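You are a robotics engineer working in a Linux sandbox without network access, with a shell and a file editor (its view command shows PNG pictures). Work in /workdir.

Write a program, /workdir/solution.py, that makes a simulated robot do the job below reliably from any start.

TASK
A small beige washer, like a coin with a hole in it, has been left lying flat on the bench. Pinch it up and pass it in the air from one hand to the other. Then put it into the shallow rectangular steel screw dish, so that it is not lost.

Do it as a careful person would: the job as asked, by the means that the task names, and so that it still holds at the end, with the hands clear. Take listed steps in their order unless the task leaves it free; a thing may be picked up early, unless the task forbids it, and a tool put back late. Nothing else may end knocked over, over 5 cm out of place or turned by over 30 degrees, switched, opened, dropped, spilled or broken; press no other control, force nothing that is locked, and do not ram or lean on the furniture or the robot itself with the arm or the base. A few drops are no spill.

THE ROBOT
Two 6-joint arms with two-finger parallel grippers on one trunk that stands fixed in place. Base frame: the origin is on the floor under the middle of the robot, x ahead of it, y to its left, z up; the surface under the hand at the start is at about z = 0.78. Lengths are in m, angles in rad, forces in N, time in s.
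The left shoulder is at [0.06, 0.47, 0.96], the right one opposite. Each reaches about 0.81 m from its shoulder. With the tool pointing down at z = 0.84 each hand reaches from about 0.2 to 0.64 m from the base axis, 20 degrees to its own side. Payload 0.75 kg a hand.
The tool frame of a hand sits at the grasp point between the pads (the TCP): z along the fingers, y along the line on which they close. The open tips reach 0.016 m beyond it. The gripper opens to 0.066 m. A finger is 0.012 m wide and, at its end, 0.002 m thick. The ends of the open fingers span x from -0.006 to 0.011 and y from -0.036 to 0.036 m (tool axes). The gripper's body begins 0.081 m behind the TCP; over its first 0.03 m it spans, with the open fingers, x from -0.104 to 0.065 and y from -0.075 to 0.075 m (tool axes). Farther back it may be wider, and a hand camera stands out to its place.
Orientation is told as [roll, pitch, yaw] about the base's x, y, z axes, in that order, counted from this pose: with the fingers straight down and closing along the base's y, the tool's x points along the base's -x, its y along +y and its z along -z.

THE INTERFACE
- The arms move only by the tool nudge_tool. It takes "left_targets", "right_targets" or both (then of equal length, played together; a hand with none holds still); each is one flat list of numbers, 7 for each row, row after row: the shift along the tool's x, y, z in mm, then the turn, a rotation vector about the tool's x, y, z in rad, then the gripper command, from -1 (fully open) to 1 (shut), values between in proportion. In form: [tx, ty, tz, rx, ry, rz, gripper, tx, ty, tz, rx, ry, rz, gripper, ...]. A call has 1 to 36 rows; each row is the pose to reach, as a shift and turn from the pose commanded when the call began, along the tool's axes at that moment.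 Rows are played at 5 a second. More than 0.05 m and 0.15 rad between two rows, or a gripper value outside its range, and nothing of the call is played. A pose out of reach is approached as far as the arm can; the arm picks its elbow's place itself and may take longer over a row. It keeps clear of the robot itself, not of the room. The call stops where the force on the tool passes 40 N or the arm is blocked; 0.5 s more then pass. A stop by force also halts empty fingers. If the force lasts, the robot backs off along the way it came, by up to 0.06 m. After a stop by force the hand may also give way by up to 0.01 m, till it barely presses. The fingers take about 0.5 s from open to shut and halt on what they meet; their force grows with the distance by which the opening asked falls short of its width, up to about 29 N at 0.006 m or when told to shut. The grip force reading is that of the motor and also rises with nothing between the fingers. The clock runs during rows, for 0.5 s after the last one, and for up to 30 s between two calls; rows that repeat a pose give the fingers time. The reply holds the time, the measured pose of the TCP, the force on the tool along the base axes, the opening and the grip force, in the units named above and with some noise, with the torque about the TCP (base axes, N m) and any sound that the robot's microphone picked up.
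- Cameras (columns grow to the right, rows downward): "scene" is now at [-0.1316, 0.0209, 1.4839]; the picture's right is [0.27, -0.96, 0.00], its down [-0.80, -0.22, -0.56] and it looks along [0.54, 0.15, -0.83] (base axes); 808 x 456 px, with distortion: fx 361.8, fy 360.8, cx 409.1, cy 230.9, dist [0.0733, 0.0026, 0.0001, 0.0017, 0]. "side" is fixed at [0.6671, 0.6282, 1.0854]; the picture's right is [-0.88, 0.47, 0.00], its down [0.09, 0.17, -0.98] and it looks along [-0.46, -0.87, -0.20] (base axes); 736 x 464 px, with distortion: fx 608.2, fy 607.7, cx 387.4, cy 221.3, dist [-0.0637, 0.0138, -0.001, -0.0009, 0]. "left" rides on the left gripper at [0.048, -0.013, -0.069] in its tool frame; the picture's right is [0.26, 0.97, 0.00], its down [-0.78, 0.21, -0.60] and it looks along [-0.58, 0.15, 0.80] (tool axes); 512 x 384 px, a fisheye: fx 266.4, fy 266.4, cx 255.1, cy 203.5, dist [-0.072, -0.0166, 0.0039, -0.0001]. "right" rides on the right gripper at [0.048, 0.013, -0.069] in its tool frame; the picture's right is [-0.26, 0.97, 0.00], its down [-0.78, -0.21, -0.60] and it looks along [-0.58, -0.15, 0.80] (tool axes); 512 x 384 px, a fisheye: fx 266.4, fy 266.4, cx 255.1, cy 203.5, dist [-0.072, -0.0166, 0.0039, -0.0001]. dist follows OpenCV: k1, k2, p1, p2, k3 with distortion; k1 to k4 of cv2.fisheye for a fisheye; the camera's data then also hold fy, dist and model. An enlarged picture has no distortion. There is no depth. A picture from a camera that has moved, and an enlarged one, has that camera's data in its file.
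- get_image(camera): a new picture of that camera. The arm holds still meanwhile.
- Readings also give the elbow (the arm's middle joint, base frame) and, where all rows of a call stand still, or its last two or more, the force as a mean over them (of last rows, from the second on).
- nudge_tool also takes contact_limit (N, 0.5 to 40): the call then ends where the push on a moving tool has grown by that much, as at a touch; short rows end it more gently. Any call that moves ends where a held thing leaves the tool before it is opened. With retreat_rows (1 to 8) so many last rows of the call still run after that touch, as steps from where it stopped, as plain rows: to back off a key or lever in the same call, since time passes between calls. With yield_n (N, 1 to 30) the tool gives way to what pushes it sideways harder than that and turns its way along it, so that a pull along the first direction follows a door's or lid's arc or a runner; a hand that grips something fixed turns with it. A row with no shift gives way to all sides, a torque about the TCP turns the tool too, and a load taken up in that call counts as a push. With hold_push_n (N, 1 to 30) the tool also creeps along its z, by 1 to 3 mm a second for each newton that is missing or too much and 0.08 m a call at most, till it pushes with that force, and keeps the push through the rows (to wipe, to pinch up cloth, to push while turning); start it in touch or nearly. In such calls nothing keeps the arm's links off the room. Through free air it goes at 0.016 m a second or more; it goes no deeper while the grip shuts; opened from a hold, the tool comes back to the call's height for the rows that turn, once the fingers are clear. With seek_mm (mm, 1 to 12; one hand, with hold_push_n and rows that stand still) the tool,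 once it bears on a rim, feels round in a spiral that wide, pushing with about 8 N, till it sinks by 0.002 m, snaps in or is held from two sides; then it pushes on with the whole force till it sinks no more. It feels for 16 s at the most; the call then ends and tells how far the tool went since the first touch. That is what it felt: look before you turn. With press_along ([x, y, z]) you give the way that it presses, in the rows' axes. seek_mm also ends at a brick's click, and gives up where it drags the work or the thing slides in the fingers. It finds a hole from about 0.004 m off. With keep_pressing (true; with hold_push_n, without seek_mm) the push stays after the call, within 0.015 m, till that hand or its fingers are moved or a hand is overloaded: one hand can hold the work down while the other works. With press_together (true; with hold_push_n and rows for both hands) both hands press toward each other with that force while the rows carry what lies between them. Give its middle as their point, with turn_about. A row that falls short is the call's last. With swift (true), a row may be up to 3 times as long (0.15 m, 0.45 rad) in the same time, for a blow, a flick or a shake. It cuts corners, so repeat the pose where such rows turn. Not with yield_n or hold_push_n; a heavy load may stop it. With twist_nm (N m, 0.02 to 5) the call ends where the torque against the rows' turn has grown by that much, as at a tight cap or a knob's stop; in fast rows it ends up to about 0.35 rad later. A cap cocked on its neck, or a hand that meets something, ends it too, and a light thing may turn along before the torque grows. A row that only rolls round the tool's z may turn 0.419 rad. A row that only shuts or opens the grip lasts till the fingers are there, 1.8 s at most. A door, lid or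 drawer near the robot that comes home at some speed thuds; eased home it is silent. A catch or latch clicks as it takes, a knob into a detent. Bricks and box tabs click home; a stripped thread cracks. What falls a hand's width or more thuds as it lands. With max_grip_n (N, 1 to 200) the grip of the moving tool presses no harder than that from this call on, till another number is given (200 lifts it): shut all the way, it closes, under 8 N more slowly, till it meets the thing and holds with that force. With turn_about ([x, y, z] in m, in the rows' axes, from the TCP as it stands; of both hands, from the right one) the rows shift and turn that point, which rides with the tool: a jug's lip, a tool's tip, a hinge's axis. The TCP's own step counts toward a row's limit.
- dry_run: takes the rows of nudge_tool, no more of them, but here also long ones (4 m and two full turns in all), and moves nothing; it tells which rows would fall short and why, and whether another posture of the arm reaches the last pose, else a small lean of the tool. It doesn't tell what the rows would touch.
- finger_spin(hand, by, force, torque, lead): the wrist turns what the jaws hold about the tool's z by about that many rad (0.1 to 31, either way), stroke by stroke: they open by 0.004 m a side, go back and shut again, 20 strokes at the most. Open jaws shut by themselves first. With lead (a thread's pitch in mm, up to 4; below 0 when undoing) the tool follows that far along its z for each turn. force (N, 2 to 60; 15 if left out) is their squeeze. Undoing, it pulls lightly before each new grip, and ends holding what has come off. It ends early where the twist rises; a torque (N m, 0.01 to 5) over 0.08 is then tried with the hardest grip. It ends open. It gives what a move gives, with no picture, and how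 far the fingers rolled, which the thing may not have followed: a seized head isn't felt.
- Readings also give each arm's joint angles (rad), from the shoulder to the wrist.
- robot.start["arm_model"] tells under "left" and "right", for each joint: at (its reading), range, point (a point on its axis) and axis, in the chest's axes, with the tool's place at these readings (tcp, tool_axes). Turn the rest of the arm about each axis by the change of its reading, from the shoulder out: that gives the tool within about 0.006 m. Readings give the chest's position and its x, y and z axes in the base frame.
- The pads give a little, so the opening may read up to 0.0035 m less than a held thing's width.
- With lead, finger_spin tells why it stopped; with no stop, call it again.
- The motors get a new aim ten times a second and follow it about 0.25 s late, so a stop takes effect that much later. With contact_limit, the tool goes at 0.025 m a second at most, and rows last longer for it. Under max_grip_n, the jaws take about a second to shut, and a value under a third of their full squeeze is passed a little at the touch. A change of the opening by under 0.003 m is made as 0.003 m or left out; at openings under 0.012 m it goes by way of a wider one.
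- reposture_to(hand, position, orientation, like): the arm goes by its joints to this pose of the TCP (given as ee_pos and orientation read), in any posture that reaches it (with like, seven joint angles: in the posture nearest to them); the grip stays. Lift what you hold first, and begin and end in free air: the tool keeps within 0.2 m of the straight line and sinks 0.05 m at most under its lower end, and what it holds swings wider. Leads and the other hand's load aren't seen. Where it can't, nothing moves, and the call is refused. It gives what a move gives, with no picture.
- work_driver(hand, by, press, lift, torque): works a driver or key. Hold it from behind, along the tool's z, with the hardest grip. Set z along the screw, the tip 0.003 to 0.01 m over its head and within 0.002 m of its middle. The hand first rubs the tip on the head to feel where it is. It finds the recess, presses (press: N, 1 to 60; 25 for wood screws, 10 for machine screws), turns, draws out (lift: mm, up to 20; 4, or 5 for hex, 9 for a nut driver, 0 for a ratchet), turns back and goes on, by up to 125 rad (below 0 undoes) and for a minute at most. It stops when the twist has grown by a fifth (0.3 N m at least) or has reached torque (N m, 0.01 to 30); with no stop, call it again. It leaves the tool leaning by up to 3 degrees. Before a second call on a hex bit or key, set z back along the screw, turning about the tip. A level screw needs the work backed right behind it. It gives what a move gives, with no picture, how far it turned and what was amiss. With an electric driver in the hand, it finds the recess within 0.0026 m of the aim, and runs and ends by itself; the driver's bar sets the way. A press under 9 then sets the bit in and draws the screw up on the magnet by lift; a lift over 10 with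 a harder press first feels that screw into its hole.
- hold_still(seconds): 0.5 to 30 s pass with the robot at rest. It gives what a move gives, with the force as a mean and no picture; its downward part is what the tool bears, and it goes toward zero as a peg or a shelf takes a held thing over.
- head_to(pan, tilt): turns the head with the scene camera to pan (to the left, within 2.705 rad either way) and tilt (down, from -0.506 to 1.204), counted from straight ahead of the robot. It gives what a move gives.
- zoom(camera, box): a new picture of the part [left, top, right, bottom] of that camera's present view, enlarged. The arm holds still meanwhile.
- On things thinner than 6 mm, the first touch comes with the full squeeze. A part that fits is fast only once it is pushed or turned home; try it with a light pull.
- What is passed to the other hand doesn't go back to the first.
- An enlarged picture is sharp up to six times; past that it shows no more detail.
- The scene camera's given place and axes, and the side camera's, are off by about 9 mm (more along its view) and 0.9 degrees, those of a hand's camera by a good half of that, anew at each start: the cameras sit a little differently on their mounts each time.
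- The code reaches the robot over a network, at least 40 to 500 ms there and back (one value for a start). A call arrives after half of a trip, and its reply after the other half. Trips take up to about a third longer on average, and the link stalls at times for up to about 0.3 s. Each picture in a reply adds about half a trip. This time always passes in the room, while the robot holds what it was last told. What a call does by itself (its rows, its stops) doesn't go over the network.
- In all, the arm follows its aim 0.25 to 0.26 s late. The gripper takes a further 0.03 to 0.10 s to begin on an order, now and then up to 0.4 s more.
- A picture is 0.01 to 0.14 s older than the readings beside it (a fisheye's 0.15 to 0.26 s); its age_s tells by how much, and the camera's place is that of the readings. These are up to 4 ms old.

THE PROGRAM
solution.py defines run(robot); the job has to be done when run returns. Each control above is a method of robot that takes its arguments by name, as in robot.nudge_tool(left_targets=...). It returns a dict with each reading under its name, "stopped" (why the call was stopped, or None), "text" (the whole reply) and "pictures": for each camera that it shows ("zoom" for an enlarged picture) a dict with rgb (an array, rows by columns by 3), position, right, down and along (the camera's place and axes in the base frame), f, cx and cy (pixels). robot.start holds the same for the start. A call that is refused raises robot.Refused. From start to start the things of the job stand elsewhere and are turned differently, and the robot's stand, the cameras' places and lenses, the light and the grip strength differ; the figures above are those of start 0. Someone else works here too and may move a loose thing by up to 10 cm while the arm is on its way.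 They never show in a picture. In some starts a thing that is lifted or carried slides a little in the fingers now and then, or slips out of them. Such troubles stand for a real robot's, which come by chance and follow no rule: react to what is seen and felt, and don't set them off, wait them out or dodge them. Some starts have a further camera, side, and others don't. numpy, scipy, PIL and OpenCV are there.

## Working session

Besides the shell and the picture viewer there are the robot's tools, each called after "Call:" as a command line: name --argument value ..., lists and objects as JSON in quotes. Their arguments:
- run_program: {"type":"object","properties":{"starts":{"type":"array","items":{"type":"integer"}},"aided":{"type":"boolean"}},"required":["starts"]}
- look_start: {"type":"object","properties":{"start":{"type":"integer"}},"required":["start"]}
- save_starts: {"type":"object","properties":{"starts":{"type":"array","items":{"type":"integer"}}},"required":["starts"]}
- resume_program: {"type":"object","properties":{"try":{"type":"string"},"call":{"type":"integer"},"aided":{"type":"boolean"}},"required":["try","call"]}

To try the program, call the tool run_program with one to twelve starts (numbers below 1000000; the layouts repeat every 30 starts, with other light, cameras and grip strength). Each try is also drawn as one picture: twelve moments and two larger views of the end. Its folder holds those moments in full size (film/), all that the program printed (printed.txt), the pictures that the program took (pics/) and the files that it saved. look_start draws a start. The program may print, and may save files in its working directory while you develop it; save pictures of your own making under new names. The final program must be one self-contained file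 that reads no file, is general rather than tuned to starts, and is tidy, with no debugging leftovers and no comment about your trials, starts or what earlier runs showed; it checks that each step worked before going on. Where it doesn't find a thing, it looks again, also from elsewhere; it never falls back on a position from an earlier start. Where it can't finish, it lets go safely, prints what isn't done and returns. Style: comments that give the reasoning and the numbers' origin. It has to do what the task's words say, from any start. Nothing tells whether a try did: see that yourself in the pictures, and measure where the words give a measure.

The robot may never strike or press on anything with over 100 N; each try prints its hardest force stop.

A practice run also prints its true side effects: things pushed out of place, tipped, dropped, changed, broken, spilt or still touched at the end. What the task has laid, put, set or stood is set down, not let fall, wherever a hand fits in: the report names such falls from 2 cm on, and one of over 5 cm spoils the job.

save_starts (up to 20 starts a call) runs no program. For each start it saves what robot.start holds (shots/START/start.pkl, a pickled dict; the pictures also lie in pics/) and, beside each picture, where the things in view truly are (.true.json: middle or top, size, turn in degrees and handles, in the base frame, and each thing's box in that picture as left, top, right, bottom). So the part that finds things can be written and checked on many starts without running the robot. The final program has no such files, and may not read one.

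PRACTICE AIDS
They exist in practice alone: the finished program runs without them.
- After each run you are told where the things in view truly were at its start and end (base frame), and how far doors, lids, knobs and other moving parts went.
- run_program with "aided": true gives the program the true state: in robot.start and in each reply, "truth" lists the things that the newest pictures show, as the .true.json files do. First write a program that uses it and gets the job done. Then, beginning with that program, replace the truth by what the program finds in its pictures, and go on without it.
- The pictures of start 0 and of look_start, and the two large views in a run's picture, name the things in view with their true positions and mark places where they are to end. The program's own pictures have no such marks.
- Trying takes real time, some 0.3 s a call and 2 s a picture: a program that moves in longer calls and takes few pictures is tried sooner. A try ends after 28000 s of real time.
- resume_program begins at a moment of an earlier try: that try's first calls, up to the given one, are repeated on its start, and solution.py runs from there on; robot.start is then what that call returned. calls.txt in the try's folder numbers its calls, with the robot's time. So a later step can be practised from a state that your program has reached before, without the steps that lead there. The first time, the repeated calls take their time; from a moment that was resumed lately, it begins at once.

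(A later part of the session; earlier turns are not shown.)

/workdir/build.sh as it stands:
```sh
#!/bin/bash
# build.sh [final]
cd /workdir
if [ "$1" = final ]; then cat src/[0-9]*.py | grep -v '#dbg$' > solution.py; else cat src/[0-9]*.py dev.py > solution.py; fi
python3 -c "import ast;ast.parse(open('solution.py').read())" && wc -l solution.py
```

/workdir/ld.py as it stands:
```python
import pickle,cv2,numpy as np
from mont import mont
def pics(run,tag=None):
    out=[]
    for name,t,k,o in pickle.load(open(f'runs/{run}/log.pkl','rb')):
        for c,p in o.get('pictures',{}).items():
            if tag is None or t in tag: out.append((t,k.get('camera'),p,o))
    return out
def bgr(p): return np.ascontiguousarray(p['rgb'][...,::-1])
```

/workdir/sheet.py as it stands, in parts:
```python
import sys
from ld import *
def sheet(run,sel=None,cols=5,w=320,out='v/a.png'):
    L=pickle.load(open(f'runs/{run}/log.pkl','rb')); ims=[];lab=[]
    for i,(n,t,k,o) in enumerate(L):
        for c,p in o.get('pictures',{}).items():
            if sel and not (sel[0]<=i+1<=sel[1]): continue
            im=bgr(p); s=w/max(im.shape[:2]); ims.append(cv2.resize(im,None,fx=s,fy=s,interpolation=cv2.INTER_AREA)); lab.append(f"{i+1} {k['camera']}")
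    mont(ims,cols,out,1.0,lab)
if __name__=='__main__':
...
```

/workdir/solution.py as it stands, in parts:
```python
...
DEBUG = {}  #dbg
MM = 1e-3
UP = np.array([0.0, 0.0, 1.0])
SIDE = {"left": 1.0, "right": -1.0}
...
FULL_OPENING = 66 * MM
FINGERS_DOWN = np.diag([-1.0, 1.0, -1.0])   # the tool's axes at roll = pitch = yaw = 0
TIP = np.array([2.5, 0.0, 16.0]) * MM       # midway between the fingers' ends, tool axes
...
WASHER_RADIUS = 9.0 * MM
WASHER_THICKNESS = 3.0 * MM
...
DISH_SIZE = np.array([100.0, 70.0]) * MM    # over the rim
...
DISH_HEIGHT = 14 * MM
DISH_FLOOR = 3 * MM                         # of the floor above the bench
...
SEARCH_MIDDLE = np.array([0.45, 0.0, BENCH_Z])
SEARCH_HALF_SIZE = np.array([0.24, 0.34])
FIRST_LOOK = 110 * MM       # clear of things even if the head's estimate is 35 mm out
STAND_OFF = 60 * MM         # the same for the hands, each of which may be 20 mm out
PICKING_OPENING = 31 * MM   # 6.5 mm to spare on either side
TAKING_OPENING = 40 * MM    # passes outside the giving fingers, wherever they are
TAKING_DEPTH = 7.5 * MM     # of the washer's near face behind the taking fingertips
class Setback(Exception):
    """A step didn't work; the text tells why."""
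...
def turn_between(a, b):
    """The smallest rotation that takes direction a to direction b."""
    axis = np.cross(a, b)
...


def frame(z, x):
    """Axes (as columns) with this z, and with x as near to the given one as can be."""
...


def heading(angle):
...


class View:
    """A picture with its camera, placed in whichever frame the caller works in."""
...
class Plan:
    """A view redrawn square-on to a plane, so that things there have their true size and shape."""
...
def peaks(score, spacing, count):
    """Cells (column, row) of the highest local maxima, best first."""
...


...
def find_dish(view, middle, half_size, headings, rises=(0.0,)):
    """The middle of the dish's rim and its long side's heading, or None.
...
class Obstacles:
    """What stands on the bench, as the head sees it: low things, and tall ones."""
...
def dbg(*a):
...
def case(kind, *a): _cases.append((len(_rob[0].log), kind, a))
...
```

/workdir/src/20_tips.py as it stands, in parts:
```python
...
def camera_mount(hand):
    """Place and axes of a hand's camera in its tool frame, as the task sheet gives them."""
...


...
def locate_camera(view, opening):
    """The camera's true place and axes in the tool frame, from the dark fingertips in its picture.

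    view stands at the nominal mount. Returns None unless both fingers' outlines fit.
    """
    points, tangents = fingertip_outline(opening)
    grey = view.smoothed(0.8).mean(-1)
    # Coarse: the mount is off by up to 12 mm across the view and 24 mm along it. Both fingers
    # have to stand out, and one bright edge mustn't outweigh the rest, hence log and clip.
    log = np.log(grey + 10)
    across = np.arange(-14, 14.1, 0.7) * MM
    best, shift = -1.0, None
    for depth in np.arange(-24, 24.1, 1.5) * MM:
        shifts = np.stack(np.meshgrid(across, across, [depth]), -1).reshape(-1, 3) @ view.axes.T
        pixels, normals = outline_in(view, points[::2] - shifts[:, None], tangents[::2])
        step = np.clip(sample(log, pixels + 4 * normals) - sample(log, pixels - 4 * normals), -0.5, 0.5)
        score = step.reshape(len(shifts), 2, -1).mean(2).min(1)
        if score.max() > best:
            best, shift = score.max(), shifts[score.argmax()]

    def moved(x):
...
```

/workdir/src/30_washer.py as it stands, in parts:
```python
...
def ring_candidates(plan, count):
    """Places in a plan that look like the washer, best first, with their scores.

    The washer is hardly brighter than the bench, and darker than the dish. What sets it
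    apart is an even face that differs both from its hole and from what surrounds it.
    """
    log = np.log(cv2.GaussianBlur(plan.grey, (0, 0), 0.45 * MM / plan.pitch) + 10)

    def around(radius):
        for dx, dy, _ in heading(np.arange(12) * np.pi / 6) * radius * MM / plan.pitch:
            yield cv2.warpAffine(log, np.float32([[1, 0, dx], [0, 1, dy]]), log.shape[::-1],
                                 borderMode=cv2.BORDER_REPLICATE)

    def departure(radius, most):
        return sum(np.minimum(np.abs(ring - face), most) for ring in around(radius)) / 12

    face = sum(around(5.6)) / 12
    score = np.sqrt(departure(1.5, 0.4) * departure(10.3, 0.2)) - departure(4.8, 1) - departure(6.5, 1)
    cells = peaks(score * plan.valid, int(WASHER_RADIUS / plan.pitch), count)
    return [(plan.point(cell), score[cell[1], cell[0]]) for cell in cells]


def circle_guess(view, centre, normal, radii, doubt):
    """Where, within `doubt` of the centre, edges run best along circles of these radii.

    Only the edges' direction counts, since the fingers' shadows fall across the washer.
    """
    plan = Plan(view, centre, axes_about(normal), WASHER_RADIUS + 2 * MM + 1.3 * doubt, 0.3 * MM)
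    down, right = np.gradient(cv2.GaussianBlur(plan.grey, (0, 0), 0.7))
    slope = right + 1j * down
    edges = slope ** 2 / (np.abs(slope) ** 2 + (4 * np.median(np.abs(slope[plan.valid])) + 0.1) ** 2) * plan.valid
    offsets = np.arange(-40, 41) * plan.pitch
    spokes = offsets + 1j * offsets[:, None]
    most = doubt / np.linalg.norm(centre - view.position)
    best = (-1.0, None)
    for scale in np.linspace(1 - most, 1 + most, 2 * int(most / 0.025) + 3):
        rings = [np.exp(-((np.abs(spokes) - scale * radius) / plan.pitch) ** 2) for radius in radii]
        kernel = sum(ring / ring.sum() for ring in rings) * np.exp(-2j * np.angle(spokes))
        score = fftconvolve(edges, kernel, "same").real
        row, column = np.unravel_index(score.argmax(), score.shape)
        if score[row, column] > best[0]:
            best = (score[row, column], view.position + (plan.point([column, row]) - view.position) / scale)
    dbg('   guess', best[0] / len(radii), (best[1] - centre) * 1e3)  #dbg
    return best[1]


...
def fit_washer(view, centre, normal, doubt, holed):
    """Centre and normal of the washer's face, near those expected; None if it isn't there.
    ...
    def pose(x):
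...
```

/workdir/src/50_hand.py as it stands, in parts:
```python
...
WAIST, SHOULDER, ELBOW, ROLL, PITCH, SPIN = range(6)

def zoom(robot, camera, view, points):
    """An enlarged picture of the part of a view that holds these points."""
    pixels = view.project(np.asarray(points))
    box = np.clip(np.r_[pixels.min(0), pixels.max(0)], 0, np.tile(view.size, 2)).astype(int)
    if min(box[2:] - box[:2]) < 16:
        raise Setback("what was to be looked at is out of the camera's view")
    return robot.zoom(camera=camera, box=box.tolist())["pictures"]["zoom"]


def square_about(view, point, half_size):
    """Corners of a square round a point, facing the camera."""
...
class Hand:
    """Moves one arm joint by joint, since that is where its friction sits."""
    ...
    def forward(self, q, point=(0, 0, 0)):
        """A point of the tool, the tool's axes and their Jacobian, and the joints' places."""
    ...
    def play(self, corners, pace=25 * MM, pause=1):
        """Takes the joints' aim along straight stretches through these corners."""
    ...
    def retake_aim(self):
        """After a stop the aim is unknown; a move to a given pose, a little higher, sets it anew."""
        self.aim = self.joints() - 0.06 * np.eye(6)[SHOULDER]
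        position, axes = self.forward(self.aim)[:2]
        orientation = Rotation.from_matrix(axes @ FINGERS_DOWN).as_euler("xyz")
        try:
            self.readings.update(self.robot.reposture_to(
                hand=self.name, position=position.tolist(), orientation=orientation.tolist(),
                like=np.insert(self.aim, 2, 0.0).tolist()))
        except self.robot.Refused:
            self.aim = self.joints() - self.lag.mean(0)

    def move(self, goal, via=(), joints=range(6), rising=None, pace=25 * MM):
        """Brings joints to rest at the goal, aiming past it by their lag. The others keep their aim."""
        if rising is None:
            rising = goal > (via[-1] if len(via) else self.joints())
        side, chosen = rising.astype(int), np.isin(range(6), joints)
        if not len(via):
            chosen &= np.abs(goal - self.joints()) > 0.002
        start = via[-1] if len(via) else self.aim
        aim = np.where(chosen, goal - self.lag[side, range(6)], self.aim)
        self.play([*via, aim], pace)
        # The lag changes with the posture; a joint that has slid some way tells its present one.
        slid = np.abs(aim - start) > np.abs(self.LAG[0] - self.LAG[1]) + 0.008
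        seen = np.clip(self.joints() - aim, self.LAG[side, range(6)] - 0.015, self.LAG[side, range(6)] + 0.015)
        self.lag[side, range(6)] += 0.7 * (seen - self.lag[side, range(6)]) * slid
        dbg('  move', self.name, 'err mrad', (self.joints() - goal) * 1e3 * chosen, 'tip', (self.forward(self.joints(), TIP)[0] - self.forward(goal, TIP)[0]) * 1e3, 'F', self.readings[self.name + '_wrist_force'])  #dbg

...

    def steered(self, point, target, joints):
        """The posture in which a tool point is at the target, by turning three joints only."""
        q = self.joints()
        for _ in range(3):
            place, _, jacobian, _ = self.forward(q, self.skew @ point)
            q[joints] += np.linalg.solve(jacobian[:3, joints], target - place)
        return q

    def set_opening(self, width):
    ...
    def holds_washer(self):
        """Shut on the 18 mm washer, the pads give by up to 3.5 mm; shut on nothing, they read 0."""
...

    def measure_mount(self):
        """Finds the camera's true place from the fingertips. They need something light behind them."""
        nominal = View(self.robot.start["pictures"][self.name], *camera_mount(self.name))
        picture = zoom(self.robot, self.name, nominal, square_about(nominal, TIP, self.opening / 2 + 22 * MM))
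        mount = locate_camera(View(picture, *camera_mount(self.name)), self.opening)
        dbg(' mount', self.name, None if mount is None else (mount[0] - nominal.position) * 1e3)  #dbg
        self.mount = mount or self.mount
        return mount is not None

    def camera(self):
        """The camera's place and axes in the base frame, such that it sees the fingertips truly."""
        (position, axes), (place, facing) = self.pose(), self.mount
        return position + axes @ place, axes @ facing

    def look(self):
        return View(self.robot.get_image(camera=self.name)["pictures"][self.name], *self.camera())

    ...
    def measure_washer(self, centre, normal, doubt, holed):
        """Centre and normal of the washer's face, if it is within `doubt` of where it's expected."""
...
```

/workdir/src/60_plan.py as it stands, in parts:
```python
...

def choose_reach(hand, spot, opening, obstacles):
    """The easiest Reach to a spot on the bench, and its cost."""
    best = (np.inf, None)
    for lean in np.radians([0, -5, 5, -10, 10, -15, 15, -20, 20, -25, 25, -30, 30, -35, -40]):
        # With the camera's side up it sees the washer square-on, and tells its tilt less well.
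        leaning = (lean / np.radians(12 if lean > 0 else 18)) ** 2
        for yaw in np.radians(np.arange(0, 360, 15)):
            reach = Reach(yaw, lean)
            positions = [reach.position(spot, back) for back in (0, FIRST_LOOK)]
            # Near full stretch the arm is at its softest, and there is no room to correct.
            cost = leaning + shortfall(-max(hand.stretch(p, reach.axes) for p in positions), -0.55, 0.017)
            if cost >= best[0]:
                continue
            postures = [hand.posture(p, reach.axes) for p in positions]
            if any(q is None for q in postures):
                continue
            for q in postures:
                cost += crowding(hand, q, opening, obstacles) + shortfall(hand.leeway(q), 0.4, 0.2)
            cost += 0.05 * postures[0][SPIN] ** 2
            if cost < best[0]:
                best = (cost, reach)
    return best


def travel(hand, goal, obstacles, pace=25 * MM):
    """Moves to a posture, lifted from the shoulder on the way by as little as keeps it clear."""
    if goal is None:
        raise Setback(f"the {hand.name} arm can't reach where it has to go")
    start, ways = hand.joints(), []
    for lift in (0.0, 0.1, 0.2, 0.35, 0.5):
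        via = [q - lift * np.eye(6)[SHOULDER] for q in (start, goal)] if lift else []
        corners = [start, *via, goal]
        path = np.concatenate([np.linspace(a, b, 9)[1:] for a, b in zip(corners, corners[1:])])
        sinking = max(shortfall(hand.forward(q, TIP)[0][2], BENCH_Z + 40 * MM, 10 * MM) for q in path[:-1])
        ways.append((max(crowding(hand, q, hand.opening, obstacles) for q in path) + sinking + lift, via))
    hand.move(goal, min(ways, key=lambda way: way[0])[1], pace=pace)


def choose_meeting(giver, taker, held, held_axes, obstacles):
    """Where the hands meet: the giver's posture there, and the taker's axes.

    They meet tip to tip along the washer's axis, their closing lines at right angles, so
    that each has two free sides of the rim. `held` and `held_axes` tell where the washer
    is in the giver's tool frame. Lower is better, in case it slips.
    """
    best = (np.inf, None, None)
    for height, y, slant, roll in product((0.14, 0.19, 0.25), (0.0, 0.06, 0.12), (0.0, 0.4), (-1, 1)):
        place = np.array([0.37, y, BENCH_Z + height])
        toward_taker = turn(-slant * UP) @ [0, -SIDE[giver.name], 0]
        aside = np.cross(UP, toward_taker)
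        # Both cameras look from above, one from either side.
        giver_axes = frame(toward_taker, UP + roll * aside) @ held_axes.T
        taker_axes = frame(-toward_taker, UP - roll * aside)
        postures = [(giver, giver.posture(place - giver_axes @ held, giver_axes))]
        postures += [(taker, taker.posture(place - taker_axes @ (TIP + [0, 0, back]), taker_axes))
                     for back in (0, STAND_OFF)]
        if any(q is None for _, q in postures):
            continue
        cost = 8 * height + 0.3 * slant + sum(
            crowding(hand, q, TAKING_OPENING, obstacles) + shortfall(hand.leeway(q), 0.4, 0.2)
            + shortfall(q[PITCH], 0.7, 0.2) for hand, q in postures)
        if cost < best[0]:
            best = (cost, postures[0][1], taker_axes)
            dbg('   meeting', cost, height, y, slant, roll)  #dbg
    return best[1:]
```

View /workdir/v/a.png

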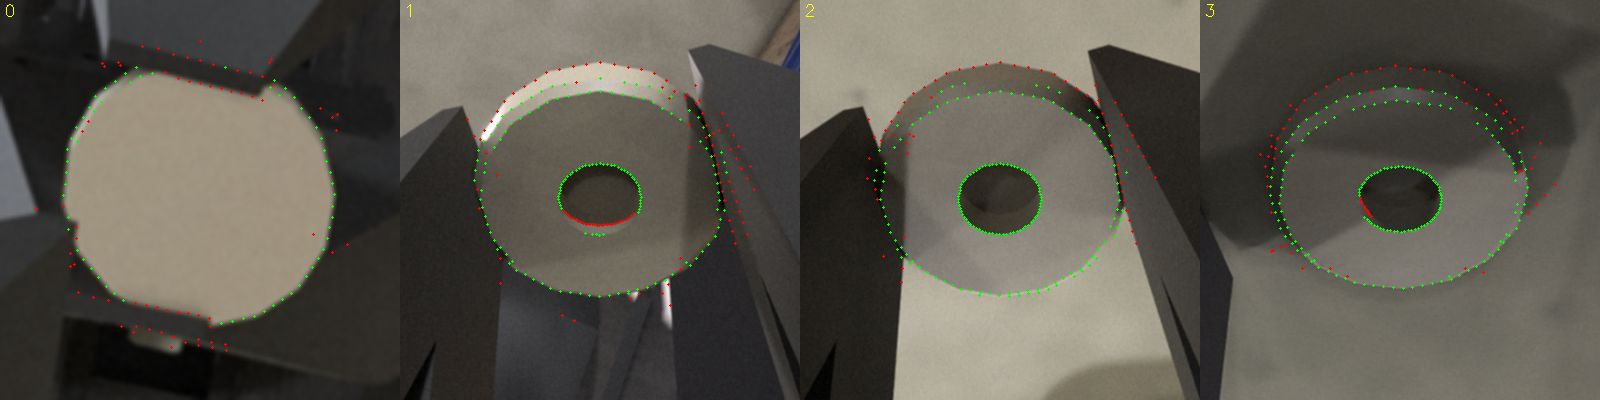

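Call:
run_program --starts '[2,3]' --aided true

```text
start 2: the program ran to its end; ended at 45 s after 18 calls; force stops 0; side effects: none; picture: runs/009_start2/film.png
truly, at the start (base frame, m): washer middle [0.379, 0.011, 0.781], turned -48.0 degrees; screw dish top [0.49, 0.0, 0.783], turned -90.0 degrees; fan rotor middle [0.397, -0.26, 0.885], turned to -0.0 degrees (shut 0.0, open 360.0); scorched fuse middle [0.321, -0.13, 0.783], turned -60.0 degrees; battery middle [0.3, -0.062, 0.787], turned 5.0 degrees; fume fan switch middle [0.359, -0.215, 0.802], turned to -12.0 degrees (shut -12.0, open 12.0); fume fan middle [0.4, -0.26, 0.867], turned -90.0 degrees; battery middle [0.3, 0.012, 0.787], turned -10.0 degrees; screw dish middle [0.49, 0.0, 0.787], turned -90.0 degrees; bench power supply switch middle [0.564, -0.224, 0.814], turned to -12.0 degrees (shut -12.0, open 12.0); fume fan plug middle [0.44, -0.403, 0.88], turned 180.0 degrees; black test lead middle [0.349, 0.189, 0.789]; voltage dial middle [0.556, -0.278, 0.813], turned to 0.0 degrees (shut 0.0, open 270.0); fume fan cord middle [0.429, -0.37, 0.802]; soldering iron cord middle [0.623, -0.081, 0.785]; red test lead middle [0.317, 0.319, 0.793]
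truly, at the end (base frame, m): washer middle [0.387, -0.085, 0.781], turned -44.0 degrees; screw dish top [0.49, 0.0, 0.783], turned -90.0 degrees; battery middle [0.3, 0.012, 0.787], turned -10.0 degrees; screw dish middle [0.49, 0.0, 0.787], turned -90.0 degrees; battery middle [0.3, -0.062, 0.787], turned 5.0 degrees; scorched fuse middle [0.321, -0.13, 0.783], turned -60.0 degrees; black test lead middle [0.349, 0.189, 0.789]; fume fan switch middle [0.359, -0.215, 0.802], turned to -12.0 degrees (shut -12.0, open 12.0); soldering iron cord middle [0.623, -0.081, 0.785]; pliers middle [0.607, 0.135, 0.788], turned -98.0 degrees; fan rotor middle [0.397, -0.26, 0.885], turned to -0.0 degrees (shut 0.0, open 360.0); fume fan middle [0.4, -0.26, 0.867], turned -90.0 degrees; black test probe middle [0.511, 0.26, 0.785], turned -148.0 degrees; bench power supply switch middle [0.564, -0.224, 0.814], turned to -12.0 degrees (shut -12.0, open 12.0); fork terminal middle [0.46, 0.292, 0.785], turned -90.0 degrees; fume fan plug middle [0.44, -0.403, 0.88], turned 180.0 degrees
truly, parts that move: fan rotor turns from 0 (shut) to 360 (open) degrees: -0 at the start, -0 to -0 on the way, -0 at the end; fume fan switch turns from -12 (shut) to 12 (open) degrees: -12 at the start, -12 to -12 on the way, -12 at the end; bench power supply switch turns from -12 (shut) to 12 (open) degrees: -12 at the start, -12 to -12 on the way, -12 at the end; voltage dial turns from 0 (shut) to 270 (open) degrees: 0 at the start, 0 to 0 on the way, 0 at the end; multimeter dial turns from 0 (shut) to 324 (open) degrees: 0 at the start, 0 to 0 on the way, 0 at the end
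Not done: the washer is no longer where it was

start 3: the program ran to its end; ended at 124 s after 62 calls; force stops 0; side effects: none; picture: runs/009_start3/film.png
truly, at the start (base frame, m): washer middle [0.354, -0.065, 0.781], turned 173.0 degrees; screw dish top [0.49, 0.0, 0.783], turned -90.0 degrees; fan rotor middle [0.397, -0.26, 0.885], turned to -0.0 degrees (shut 0.0, open 360.0); battery middle [0.3, 0.012, 0.787], turned -10.0 degrees; black test lead middle [0.349, 0.189, 0.789]; fume fan middle [0.4, -0.26, 0.867], turned -90.0 degrees; fume fan switch middle [0.359, -0.215, 0.802], turned to -12.0 degrees (shut -12.0, open 12.0); scorched fuse middle [0.321, -0.13, 0.783], turned -60.0 degrees; battery middle [0.3, -0.062, 0.787], turned 5.0 degrees; screw dish middle [0.49, 0.0, 0.787], turned -90.0 degrees; red test lead middle [0.317, 0.319, 0.793]; black test probe middle [0.511, 0.26, 0.785], turned -148.0 degrees; fork terminal middle [0.46, 0.292, 0.785], turned -90.0 degrees; fume fan plug middle [0.44, -0.403, 0.88], turned 180.0 degrees; black meter plug middle [0.338, 0.358, 0.812], turned -84.0 degrees; red meter plug middle [0.351, 0.359, 0.812], turned -84.0 degrees
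truly, at the end (base frame, m): washer middle [0.485, -0.001, 0.785], turned -118.0 degrees; screw dish top [0.49, -0.001, 0.783], turned -90.0 degrees; fan rotor middle [0.397, -0.26, 0.885], turned to -0.0 degrees (shut 0.0, open 360.0); black meter plug middle [0.338, 0.358, 0.812], turned -84.0 degrees; fume fan middle [0.4, -0.26, 0.867], turned -90.0 degrees; fume fan plug middle [0.44, -0.403, 0.88], turned 180.0 degrees; red meter plug middle [0.351, 0.359, 0.812], turned -84.0 degrees; red test lead middle [0.317, 0.319, 0.793]; fume fan switch middle [0.359, -0.215, 0.802], turned to -12.0 degrees (shut -12.0, open 12.0); multimeter dial middle [0.381, 0.388, 0.81], turned to 0.0 degrees (shut 0.0, open 324.0); red test probe middle [0.391, 0.435, 0.81], turned -91.0 degrees; multimeter middle [0.386, 0.389, 0.794], turned -84.0 degrees; black test lead middle [0.349, 0.189, 0.789]; fume fan cord middle [0.429, -0.37, 0.802]; scorched fuse middle [0.321, -0.13, 0.783], turned -60.0 degrees; fork terminal middle [0.46, 0.292, 0.785], turned -90.0 degrees
truly, parts that move: fan rotor turns from 0 (shut) to 360 (open) degrees: -0 at the start, -0 to -0 on the way, -0 at the end; fume fan switch turns from -12 (shut) to 12 (open) degrees: -12 at the start, -12 to -12 on the way, -12 at the end; multimeter dial turns from 0 (shut) to 324 (open) degrees: 0 at the start, 0 to 0 on the way, 0 at the end; bench power supply switch turns from -12 (shut) to 12 (open) degrees: -12 at the start, -12 to -12 on the way, -12 at the end; soldering station switch turns from -12 (shut) to 12 (open) degrees: -12 at the start, -12 to -12 on the way, -12 at the end
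Not done: the washer isn't to be seen
```

```bash
cd /workdir; for s in 2 3; do echo; sed -n '/shut/,$p' runs/009_start$s/dbg.txt | grep -v meeting\ [0-9]; done
```

```text
[24] shut 0.0164 26
[25]   move right err mrad [ 0.    9.78  0.   -0.    0.    0.  ] tip [-1.318 -2.34  -5.668] F [3.6, 5.3, -6.2]
[25] lifted 0.0164
[26]    guess 0.7624 [0.6  0.3  0.05]
[26]    fit 72 103 [-0.19 -0.08  0.53 -0.01  0.  ]
[26]    seen (array([ 1.281,  0.123, 11.602]), array([  1.296,  -0.075, -57.281]))
[27]   move right err mrad [ 3.033 11.445  3.464 -4.244 -9.955  4.276] tip [ -1.299   0.504 -11.047] F [3.0, 2.9, 2.9]
[28]   move left err mrad [ 3.562  5.055 -5.256  6.02  12.546  9.008] tip [ 0.089 -1.353  2.2  ] F [1.0, 0.6, 4.3]
[29]    guess 0.8409 [18.78 12.21  4.63]
[29]    fit 0 59 [ 1.33 -3.45 -1.3  -0.07  0.03]
[29]    seen (array([-11.333, -14.694,  65.83 ]), array([  1.508,   4.181, -57.123]))
[30]   move left err mrad [  1.982   1.359 -10.246   2.639   2.154   2.054] tip [ 2.093 -1.315  2.432] F [-10.3, 4.9, 5.1]
[31]    guess 0.8225 [-0.89 -0.13 -1.5 ]
[31]    fit 0 65 [ 0.42 -1.3  -0.84  0.02  0.  ]
[31]    seen (array([ 0.799,  5.272, 45.701]), array([  1.116,  -1.1  , -57.274]))
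[32]   move left err mrad [ 1.572  0.    -4.734  0.096  2.991  4.509] tip [ 0.303 -0.906  0.925] F [-8.8, 5.5, 5.2]
[33]    guess 0.7561 [-2.44  2.22  1.24]
[33]    fit 0 66 [ 0.84 -2.48 -1.35  0.    0.  ]
[33]    seen (array([ 3.089,  2.035, 27.204]), array([  0.221,  -0.138, -57.295]))
[34]   move left err mrad [ 0.508 -0.    -0.     0.834  0.207  0.   ] tip [ 0.367 -0.324  0.663] F [-2.8, 3.1, 3.7]
[35]    guess 0.7052 [-1.98  1.28  0.42]
[35]    fit 0 66 [ 0.69 -1.23 -1.14  0.01 -0.01]
[35]    seen (array([2.631, 2.114, 7.931]), array([ -0.252,  -1.476, -57.276]))
[35] meeting miss [ 0.13  2.11 -0.57]
[36]   move left err mrad [ 0.512  0.     0.     1.22  -0.    -0.   ] tip [ 0.42  -0.085 -1.054] F [-4.8, 1.8, 2.6]
[37]    guess 0.7641 [-0.3  -0.02  0.  ]
[37]    fit 0 66 [ 0.31  0.03 -0.38  0.   -0.  ]
[37]    seen (array([ 3.239, -0.169,  8.378]), array([ -0.278,  -0.605, -57.292]))
[37] meeting miss [ 0.74 -0.17 -0.12]
[38] taken 0.0164 0.0164
[42]   move right err mrad [ 2.507 -0.936  0.819 -4.194 -9.744  7.682] tip [-0.837  0.596 -1.906] F [9.3, 12.6, -7.7]
[42] given 0.0164 0.0402
[44]   move right err mrad [ -2.437  -7.074  -4.151   4.293 -10.117  -0.471] tip [1.309 1.583 3.075] F [-5.6, -3.9, -6.4]
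[45]   move left err mrad [-0.509  4.042 -4.835 -2.111 -4.241  0.1  ] tip [ 1.759 -0.919 -0.35 ] F [-8.9, 11.1, 0.7]
[46] dish 0.8754 [490.85 -12.06 788.  ] 1.501
[47]   move left err mrad [ 0.037  0.931  2.292 -3.207 -7.46  -0.133] tip [ 0.904 -0.227 -0.871] F [-14.9, 17.8, 1.1]
[48] dish 0.6949 [489.35 -10.56 794.  ] 1.571
[49]   move left err mrad [ 0.     2.8   -2.307  2.761  0.4    0.   ] tip [-0.562 -0.678 -0.996] F [-16.0, 18.1, 2.8]
[51]   move left err mrad [ 0.    1.95 -0.   -0.   -0.   -0.  ] tip [ 1.397 -0.447  0.403] F [-13.8, 16.9, 2.2]
[51] down [482.05  -3.23 793.2 ]
[52]   move left err mrad [ 0.   -8.89 -0.    0.    0.    0.  ] tip [ 1.15  -2.498  7.684] F [-15.2, 18.1, 7.0]
[52] down [480.91  -3.14 788.21]
[53]   move left err mrad [ -0.    -17.022  -0.     -0.     -0.      0.   ] tip [ 3.263 -3.395 12.6  ] F [-13.3, 15.6, 10.0]
[53] down [481.84  -3.89 788.1 ]
[56]   move left err mrad [ 0.    20.213  0.     0.    -0.    -0.   ] tip [ -3.709   2.472 -16.403] F [10.6, -11.4, -6.6]
[58]   move left err mrad [ -6.833 -29.609   6.274   3.014  -2.362  -6.903] tip [-2.524  3.692  5.562] F [9.7, -7.4, 5.1]
[59]   move right err mrad [-3.46   1.265  4.584  4.056  4.184 -0.471] tip [-1.163 -1.054 -1.676] F [2.0, 0.0, 5.8]
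[62] survey [(array([ 0.619, -0.275,  0.783]), 0.092521116), (array([ 0.619, -0.307,  0.783]), 0.073026024), (array([ 0.246, -0.211,  0.783]), 0.0677722)] 0.8589 [0.491 0.006 0.794] 1.571
[62] cpu 25.49
```

```bash
cd /workdir; python3 sheet.py 009_start3 29 99 5 360; tail -8 runs/009_start2/dbg.txt
```

```text
[16]    guess 0.9122 [-1.34  0.94  5.97]
[16]    fit 72 118 [ 1.07 -1.74 -5.39 -0.   -0.  ]
[16]    seen (array([ 6.699, -2.043, 67.897]), array([ -5.813,  -0.113, -57.   ]))
[17]   move left err mrad [-3.362  3.102 -8.609 -1.048  2.178 -0.   ] tip [ 2.747 -0.246  0.821] F [0.5, -0.1, 5.3]
[18]    guess 0.1581 [ -6.87 -27.36  -9.92]
[18]    fit 17 6 [-1.54  4.66  8.53  0.    0.36]
[18]    seen None
[18] cpu 17.33
```

View /workdir/v/a.png

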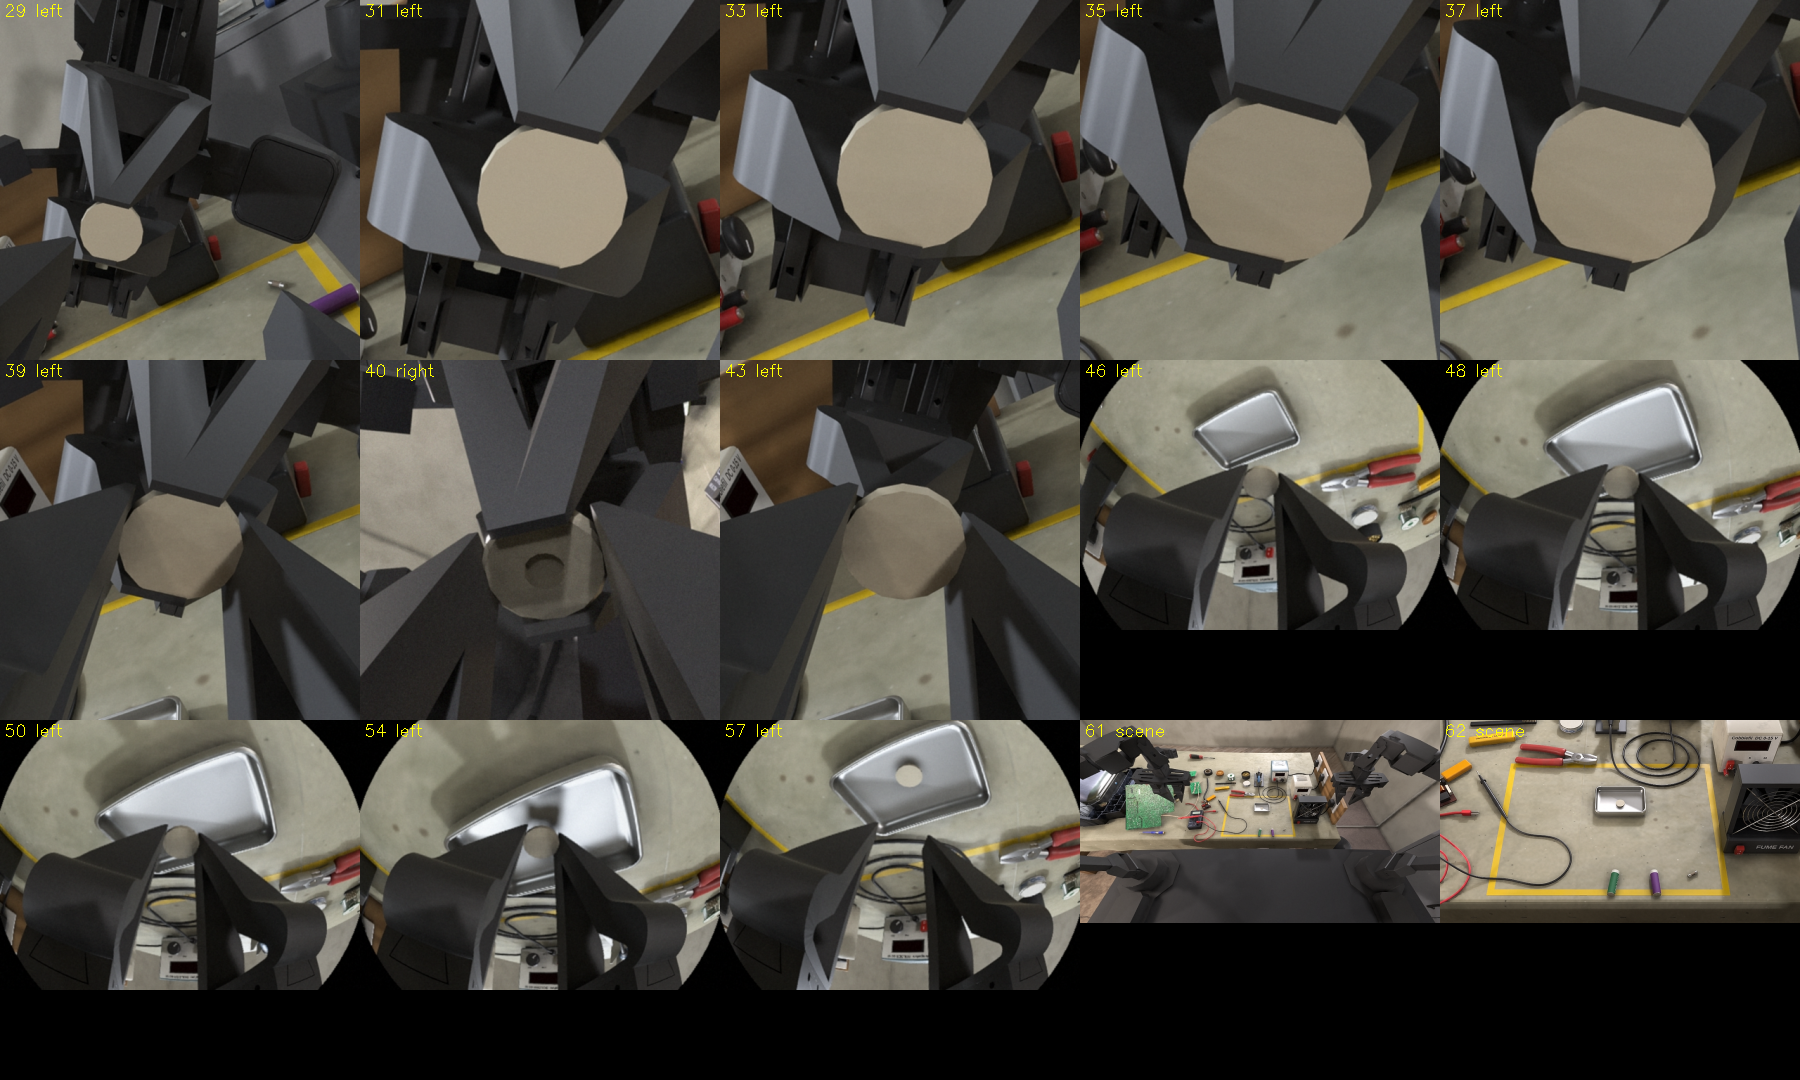

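```bash
cd /workdir; python3 - <<'E'
s=open('src/50_hand.py').read()
a=s.index("    def move(self"); b=s.index("    def steered")
s=s[:a]+'''    def move(self, *postures, joints=range(6), pace=25 * MM, touching=False):
        """Takes joints through these postures, aiming past each by their lag. The others keep their aim."""
        at, corners = self.joints(), [self.aim]
        for goal in postures:
            if goal is None:
                raise Setback(f"the {self.name} arm can't reach where it has to go")
            moving = np.isin(range(6), joints) & (np.abs(goal - at) > 0.002)
            way = (goal > at).astype(int), range(6)
            # The slack is taken up first, so that all joints set off together.
            corners += [np.where(moving, q - self.lag[way], corners[-1]) for q in (at, goal)]
            slid, at = moving & (np.abs(goal - at) > 0.012), np.where(moving, goal, at)
        self.play(corners[1:], pace)
        if not touching:   # the lag changes with the posture; a joint that slid tells its present one
            seen = np.clip(self.joints() - self.aim, self.LAG[way] - 0.015, self.LAG[way] + 0.015)
            self.lag[way] += 0.7 * slid * (seen - self.lag[way])
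        dbg('  move', self.name, 'err mrad', (self.joints() - goal) * 1e3 * moving, 'tip', (self.forward(self.joints(), TIP)[0] - self.forward(goal, TIP)[0]) * 1e3, 'F', self.readings[self.name + '_wrist_force'])  #dbg

    def trim(self, goal, joints, senses=1.0):
        """A small correction. A joint at rest sticks and then jumps by 10 mrad, so it takes a run-up."""
        self.move(goal - 0.022 * senses, goal, joints=joints)

    def lift(self, angle):
        self.move(lifted(self.joints(), angle), joints=[SHOULDER], pace=12 * MM)

'''+s[b:]
s=s.replace('''def zoom(robot''','''def lifted(q, angle):
    """A posture raised from the shoulder: about 6 mm for each 0.01 rad, and always within reach."""
    return None if q is None else q - angle * np.eye(6)[SHOULDER]


def zoom(robot''').replace("self.aim = self.joints() - 0.06 * np.eye(6)[SHOULDER]","self.aim = lifted(self.joints(), 0.06)")
a=s.index("    def measure_mount"); b=s.index("    def camera(self)")
s=s[:a]+'''    def measure_mount(self):
        """Finds the camera's true place from the fingertips, twice over. They need a light background."""
        nominal = camera_mount(self.name)
        whole, mounts = View(self.robot.start["pictures"][self.name], *nominal), []
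        for opening in (TAKING_OPENING, PICKING_OPENING):
            self.set_opening(opening)
            picture = zoom(self.robot, self.name, whole, square_about(whole, TIP, opening / 2 + 25 * MM))
            mounts.append(locate_camera(View(picture, *nominal), self.opening))
            dbg(' mount', self.name, mounts[-1] and ((mounts[-1][0] - nominal[0]) @ nominal[1] * 1e3, (TIP - mounts[-1][0]) @ mounts[-1][1] * 1e3))  #dbg
            if mounts[-1] is None:
                return
        tips = [(TIP - place) @ axes for place, axes in mounts]
        if np.linalg.norm(tips[0] - tips[1]) < 2 * MM:
            self.mount = mounts[1][0] + mounts[1][1] @ (tips[1] - tips[0]) / 2, mounts[1][1]

'''+s[b:]
open('src/50_hand.py','w').write(s)

s=open('src/20_tips.py').read()
s=s.replace("up to 12 mm across the view and 24 mm along it","up to 15 mm across the view and 30 mm along it").replace("np.arange(-14, 14.1, 0.7)","np.arange(-15.4, 15.5, 0.7)").replace("np.arange(-24, 24.1, 1.5)","np.arange(-30, 30.1, 1.5)")
open('src/20_tips.py','w').write(s)

s=open('src/60_plan.py').read()
s=s.replace("via = [q - lift * np.eye(6)[SHOULDER] for q in (start, goal)] if lift else []","via = [lifted(q, lift) for q in (start, goal)] if lift else []")
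s=s.replace("hand.move(goal, min(ways, key=lambda way: way[0])[1], pace=pace)","hand.move(*min(ways, key=lambda way: way[0])[1], goal, pace=pace)")
open('src/60_plan.py','w').write(s)

s=open('src/30_washer.py').read()
a=s.index("    face = sum(around(5.6))"); b=s.index("def circle_guess")
s=s[:a]+'''    face = sum(around(5.6)) / 12
    rim, uneven = departure(10.3, 0.2), departure(4.8, 1) + departure(6.5, 1)
    hole = departure(1.5, 0.4)
    found = []
    for holed, score in ((True, np.sqrt(hole * rim) - uneven), (False, rim - uneven - hole)):
        for cell in peaks(score * plan.valid, int(WASHER_RADIUS / plan.pitch), count):
            found.append((score[cell[1], cell[0]], plan.point(cell), holed))
    return sorted(found, key=lambda candidate: -candidate[0])[:count]


'''+s[b:]
open('src/30_washer.py','w').write(s)
E
cat > src/70_job.py <<'E'

# --------------------------------------------------------------------------
# The job
# --------------------------------------------------------------------------

class Job:
    """Each step checks its result and raises Setback if it's wrong; `run` then goes on from what is so."""

    def __init__(self, robot):
        self.robot = robot
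        readings = dict(robot.start)
        self.hands = [Hand(robot, readings, name) for name in SIDE]
        self.obstacles = None
        self.dish = self.dish_heading = None   # the middle of its rim, and its long side's direction
        self.washer = None      # where it lies: the middle of its underside
        self.holed = True       # whether the face toward the hand that picks or holds it shows the hole
        self.held = None        # in the holding hand's tool frame: that face's middle and normal
        self.taker = None       # the hand that it has been passed to

    def other(self, hand):
        return self.hands[hand is self.hands[0]]

    def holder(self):
        return next((hand for hand in self.hands if hand.holds_washer()), None)

    def dish_floor(self):
        return self.dish + (DISH_FLOOR - DISH_HEIGHT) * UP

    def in_dish(self, point):
        return np.all(np.abs((point - self.dish) @ frame(UP, heading(self.dish_heading)))[:2] < DISH_SIZE / 2 - 8 * MM)

    # ---- Finding things ----

    def park(self, hand):
        """Takes a hand up and aside, out of the head's view and the other hand's way."""
        goal = hand.posture(np.array([0.25, 0.3 * SIDE[hand.name], 1.1]), FINGERS_DOWN)
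        if self.obstacles is None:
            position, axes = hand.pose()
            hand.move(hand.posture(np.r_[position[:2], 1.1], axes), goal, pace=40 * MM)
        elif np.abs(goal - hand.joints()).max() > 0.1:
            travel(hand, goal, self.obstacles, pace=40 * MM)

    def survey(self):
        """Finds the dish, the washer and the obstacles with the head's camera."""
        for hand in self.hands:
            self.park(hand)
        self.robot.head_to(pan=0.0, tilt=0.95)
        whole = View(self.robot.get_image(camera="scene")["pictures"]["scene"])
        corners = SEARCH_MIDDLE + np.array([[1, 1, 0], [1, -1, 0], [-0.8, 0.9, 0], [-0.8, -0.9, 0]]) * np.r_[SEARCH_HALF_SIZE, 0]
        view = View(zoom(self.robot, "scene", whole, corners))
        case('survey')  #dbg
        score, self.dish, self.dish_heading = find_dish(view, SEARCH_MIDDLE + DISH_HEIGHT * UP, 0.28, np.radians(np.arange(0, 180, 6)))
        candidates = ring_candidates(Plan(view, SEARCH_MIDDLE + WASHER_THICKNESS * UP, np.eye(3), SEARCH_HALF_SIZE, MM), 5)
        dbg('survey', candidates, score, self.dish, self.dish_heading)  #dbg
        for score, point, holed in candidates:
            if score < 0.15:
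                close = View(zoom(self.robot, "scene", whole, square_about(whole, point, 50 * MM)))
                case('scene', point, holed, score)  #dbg
                if fit_washer(close, point, UP, 4 * MM, holed) is None:
                    continue
            self.washer, self.holed = point - WASHER_THICKNESS * UP, holed
            self.obstacles = Obstacles(view, self.dish, self.dish_heading, self.washer)
            return
        raise Setback("the washer isn't to be seen")

    def calibrate(self, hand):
        for x, y in ((0.35, 0.06), (0.33, -0.02), (0.29, 0.12), (0.39, 0.12)):
            if hand.mount is None:
                travel(hand, hand.posture(np.array([x, y * SIDE[hand.name], 0.97]), FINGERS_DOWN), self.obstacles, 40 * MM)
                hand.measure_mount()
        if hand.mount is None:
            raise Setback(f"the {hand.name} camera doesn't make out its fingertips")

    def sight_washer(self, hand, doubt):
        """Measures the lying washer from a hand. Its face is level, which shows the hand's true tilt."""
        found = hand.measure_washer(self.washer + WASHER_THICKNESS * UP, UP, doubt, self.holed)
        if found is None:
            raise Setback("the washer is no longer where it was")
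        position, axes = hand.pose()
        righting = turn_between(found[1], UP)
        hand.skew = hand.skew @ axes.T @ righting @ axes
        self.washer = position + righting @ (found[0] - position) - WASHER_THICKNESS * UP

    def sight_dish(self, hand, half_size):
        view = hand.look()
        case('dish', view.position, view.axes, self.dish, self.dish_heading)  #dbg
        score, dish, angle = find_dish(view, self.dish, half_size, self.dish_heading + np.radians([-8, -4, 0, 4, 8]), np.arange(-24, 25, 6) * MM)
        dbg('dish', score, dish * 1e3, angle)  #dbg
        if score < 0.5:
            raise Setback("the dish is no longer where it was")
        self.dish, self.dish_heading = dish, angle

    # ---- Picking up ----

    def pick_up(self):
        """Chooses the hand, such that the other one has the easier reach to the dish, and picks."""
        choices = []
        for hand in [self.taker] if self.taker else self.hands:
            cost, reach = choose_reach(hand, self.washer, self.obstacles)
            if not self.taker:
                cost += 0.4 * choose_reach(self.other(hand), self.dish_floor(), self.obstacles)[0]
            choices.append((cost, hand, reach))
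        dbg('plans', [(c, h.name, r and np.degrees(r.lean)) for c, h, r in choices])  #dbg
        _, hand, reach = min(choices, key=lambda choice: choice[0])
        if reach is None:
            raise Setback("the washer lies out of reach")
        self.calibrate(self.other(hand))
        self.park(self.other(hand))
        self.calibrate(hand)
        self.approach(hand, reach)
        self.land(hand, reach)
        self.pinch(hand)

    def approach(self, hand, reach):
        hand.set_opening(PICKING_OPENING)
        travel(hand, hand.posture(reach.position(self.washer, FIRST_LOOK), reach.axes), self.obstacles)
        self.sight_washer(hand, 45 * MM)
        hand.move(hand.posture(reach.position(self.washer, 55 * MM), reach.axes))
        self.sight_washer(hand, 10 * MM)
        hand.move(lifted(hand.posture(reach.position(self.washer), reach.axes), 0.035))
        self.sight_washer(hand, 8 * MM)

    def land(self, hand, reach):
        """Sets the fingertips on the bench on either side of the washer."""
        for _ in range(5):
            # The last stretch is the shoulder's alone; the wrist makes up for what that would miss.
            for _ in range(4):
                landing = hand.steered(reach.foot, self.washer, [SHOULDER, ROLL, PITCH])
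                off = [joint for joint in (ROLL, PITCH) if abs(landing - hand.joints())[joint] > 0.004]
                if not off:
                    break
                hand.trim(landing, off)
            # Aiming 6 mm below the bench presses the tips on it with a few newtons.
            hand.move(lifted(landing, -0.011), joints=[SHOULDER], pace=6 * MM, touching=True)
            self.sight_washer(hand, 5 * MM)
            position, axes = hand.pose()
            miss = (self.washer - position - axes @ reach.foot) @ frame(UP, axes[:, 0])
            dbg('landed miss', miss * 1e3, 'roll', np.degrees(axes[2, 1]), 'z', self.washer[2], 'lean', np.degrees(reach.lean))  #dbg
            if np.all(np.abs(miss) < np.array([2.2, 3.5, 1.8]) * MM):
                return
            hand.lift(0.03)
            self.sight_washer(hand, 6 * MM)
        raise Setback("the fingertips didn't come down beside the washer")

    def pinch(self, hand):
        position, axes = hand.pose()
        # The fingers centre it between them.
        self.held = (self.washer + WASHER_THICKNESS * UP - position) @ axes * [1, 0, 1], UP @ axes
        hand.set_opening(0.0)
        hand.lift(0.1)
        dbg('lifted', hand.opening)  #dbg
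        self.check_hold(hand)

    def check_hold(self, hand):
        """Makes sure that the washer is in the fingers, and measures where, in case it slid."""
        if not hand.holds_washer():
            raise Setback(f"the washer isn't in the {hand.name} hand")
        position, axes = hand.pose()
        found = hand.measure_washer(position + axes @ self.held[0], axes @ self.held[1], 5 * MM, self.holed)
        if found:
            self.held = (found[0] - position) @ axes, found[1] @ axes

    # ---- Passing ----

    def pass_over(self, giver, taker):
        posture, axes = choose_meeting(giver, taker, *self.held, self.obstacles)
        travel(giver, posture, self.obstacles)
        self.check_hold(giver)
        position, giver_axes = giver.pose()
        normal = -giver_axes @ self.held[1]
        face = position + giver_axes @ self.held[0] + WASHER_THICKNESS * normal

        def sight(doubt):
            found = taker.measure_washer(face, normal, doubt, not self.holed)
            if found is None:
                raise Setback("the taking hand doesn't see the washer")
            return found

        # At first the washer is kept to the camera's side, where no finger can hide it.
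        taker.set_opening(TAKING_OPENING)
        travel(taker, taker.posture(face - axes @ (TIP + [15 * MM, 0, STAND_OFF]), axes), self.obstacles)
        face, normal = sight(35 * MM)
        for back in (30 * MM, 12 * MM):
            axes = frame(-normal, axes[:, 0])
            taker.move(taker.posture(face - axes @ (TIP + [0, 0, back]), axes))
            face, normal = sight(9 * MM)
        # The waist sets the depth and the wrist the rest; the run-ups come from outside.
        point, joints = TIP - [0, 0, TAKING_DEPTH], [WAIST, ROLL, PITCH]
        levers = taker.forward(taker.joints(), point)[2][:3].T
        for _ in range(8):
            goal = taker.steered(point, face, joints)
            off = np.abs(goal - taker.joints()) * np.linalg.norm(levers, axis=1) > 0.8 * MM
            taker.trim(goal, np.nonzero(off)[0], np.copysign(1, levers @ axes[:, 2]))
            face, normal = sight(5 * MM)
            position, axes = taker.pose()
            miss = (face - position) @ axes - point
            dbg('meeting miss', miss * 1e3)  #dbg
            if np.all(np.abs(miss) < np.array([1.4, 1.8, 1.8]) * MM):
                break
        else:
            raise Setback("the hands didn't line up")
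        taker.set_opening(0.0)
        dbg('taken', taker.opening, giver.opening)  #dbg
        if not taker.holds_washer():
            raise Setback("the taking hand didn't get hold of the washer")
        giver.set_opening(FULL_OPENING)
        if taker.holds_washer():
            self.taker, self.holed = taker, not self.holed
            self.held = (face - position) @ axes * [1, 0, 1], normal @ axes
        self.withdraw(giver)
        self.check_hold(taker)

    def withdraw(self, hand):
        """Draws an empty hand back along its fingers, then parks it."""
        position, axes = hand.pose()
        hand.move(hand.posture(position - axes[:, 2] * STAND_OFF, axes), pace=12 * MM)
        self.park(hand)

    # ---- Putting down ----

    def put_down(self, hand):
        reach = choose_reach(hand, self.dish_floor(), self.obstacles)[1]
        if reach is None:
            raise Setback("the dish is out of reach")
        travel(hand, hand.posture(reach.position(self.dish_floor(), FIRST_LOOK), reach.axes), self.obstacles)
        self.sight_dish(hand, 0.11)
        hand.move(hand.posture(reach.position(self.dish_floor(), 65 * MM), reach.axes))
        self.sight_dish(hand, 0.08)
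        if DEBUG.pop('bench', 0): self.dish = self.dish + DEBUG['shift']  #dbg
        hand.move(lifted(hand.posture(reach.position(self.dish_floor()), reach.axes), 0.04))
        self.check_hold(hand)
        self.set_down(hand)
        position, axes = hand.pose()
        self.washer = position + axes @ reach.foot
        dbg('released at', self.washer * 1e3, 'floor', self.dish_floor() * 1e3)  #dbg
        case('floor', self.washer)  #dbg
        hand.move(hand.posture(reach.position(self.washer, 65 * MM), reach.axes) if False else lifted(hand.joints(), 0.1), joints=[SHOULDER], pace=12 * MM)
        self.sight_dish(hand, 0.08)
        found = hand.measure_washer(self.washer + WASHER_THICKNESS * UP, UP, 20 * MM, self.holed)
        dbg('in dish', found and ((found[0] - self.dish) * 1e3, self.in_dish(found[0])))  #dbg
        if found is None or not self.in_dish(found[0]):
            raise Setback("the washer isn't seen in the dish")

    def set_down(self, hand):
        """Lowers the fingertips in steps of 9 mm till something bears them, and lets go."""
        goal = hand.joints()
        for _ in range(12):
            goal = lifted(goal, -0.015)
            hand.move(goal, joints=[SHOULDER], pace=6 * MM, touching=True)
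            if goal[SHOULDER] - hand.joints()[SHOULDER] > 0.016:
                hand.set_opening(26 * MM)
                return
        raise Setback("the fingertips met nothing on their way down")

    def run(self):
        for _ in range(DEBUG.get('tries', 3)):
            try:
                if self.holder() is None:
                    self.survey()
                    if self.taker and self.in_dish(self.washer):
                        return
                    self.pick_up()
                if self.taker is None:
                    self.pass_over(self.holder(), self.other(self.holder()))
                self.put_down(self.taker)
                self.park(self.taker)
                return
            except Setback as setback:
                print("Setback:", setback)
                dbg('SETBACK', setback)  #dbg
        print("Not done")


def run(robot):
    Job(robot).run()
E
sed -i 's/def choose_reach(hand, spot, opening, obstacles):/def choose_reach(hand, spot, obstacles):/; s/cost += crowding(hand, q, opening, obstacles) + shortfall(hand.leeway(q), 0.4, 0.2)/cost += crowding(hand, q, PICKING_OPENING, obstacles) + shortfall(hand.leeway(q), 0.4, 0.2)/; s/def choose_meeting(giver, taker, held, held_axes, obstacles):/def choose_meeting(giver, taker, held, normal, obstacles):/; s/@ held_axes.T/@ frame(-normal, np.eye(3)[0]).T/; s/`held` and `held_axes` tell where the washer/`held` and `normal` tell where the washer/' src/60_plan.py
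./build.sh; cat >> solution.py <<'E'
DEBUG.update(bench=1, shift=np.array([-0.09, 0.0, 0.0]), tries=4)
E
```

```text
1078 solution.py
```

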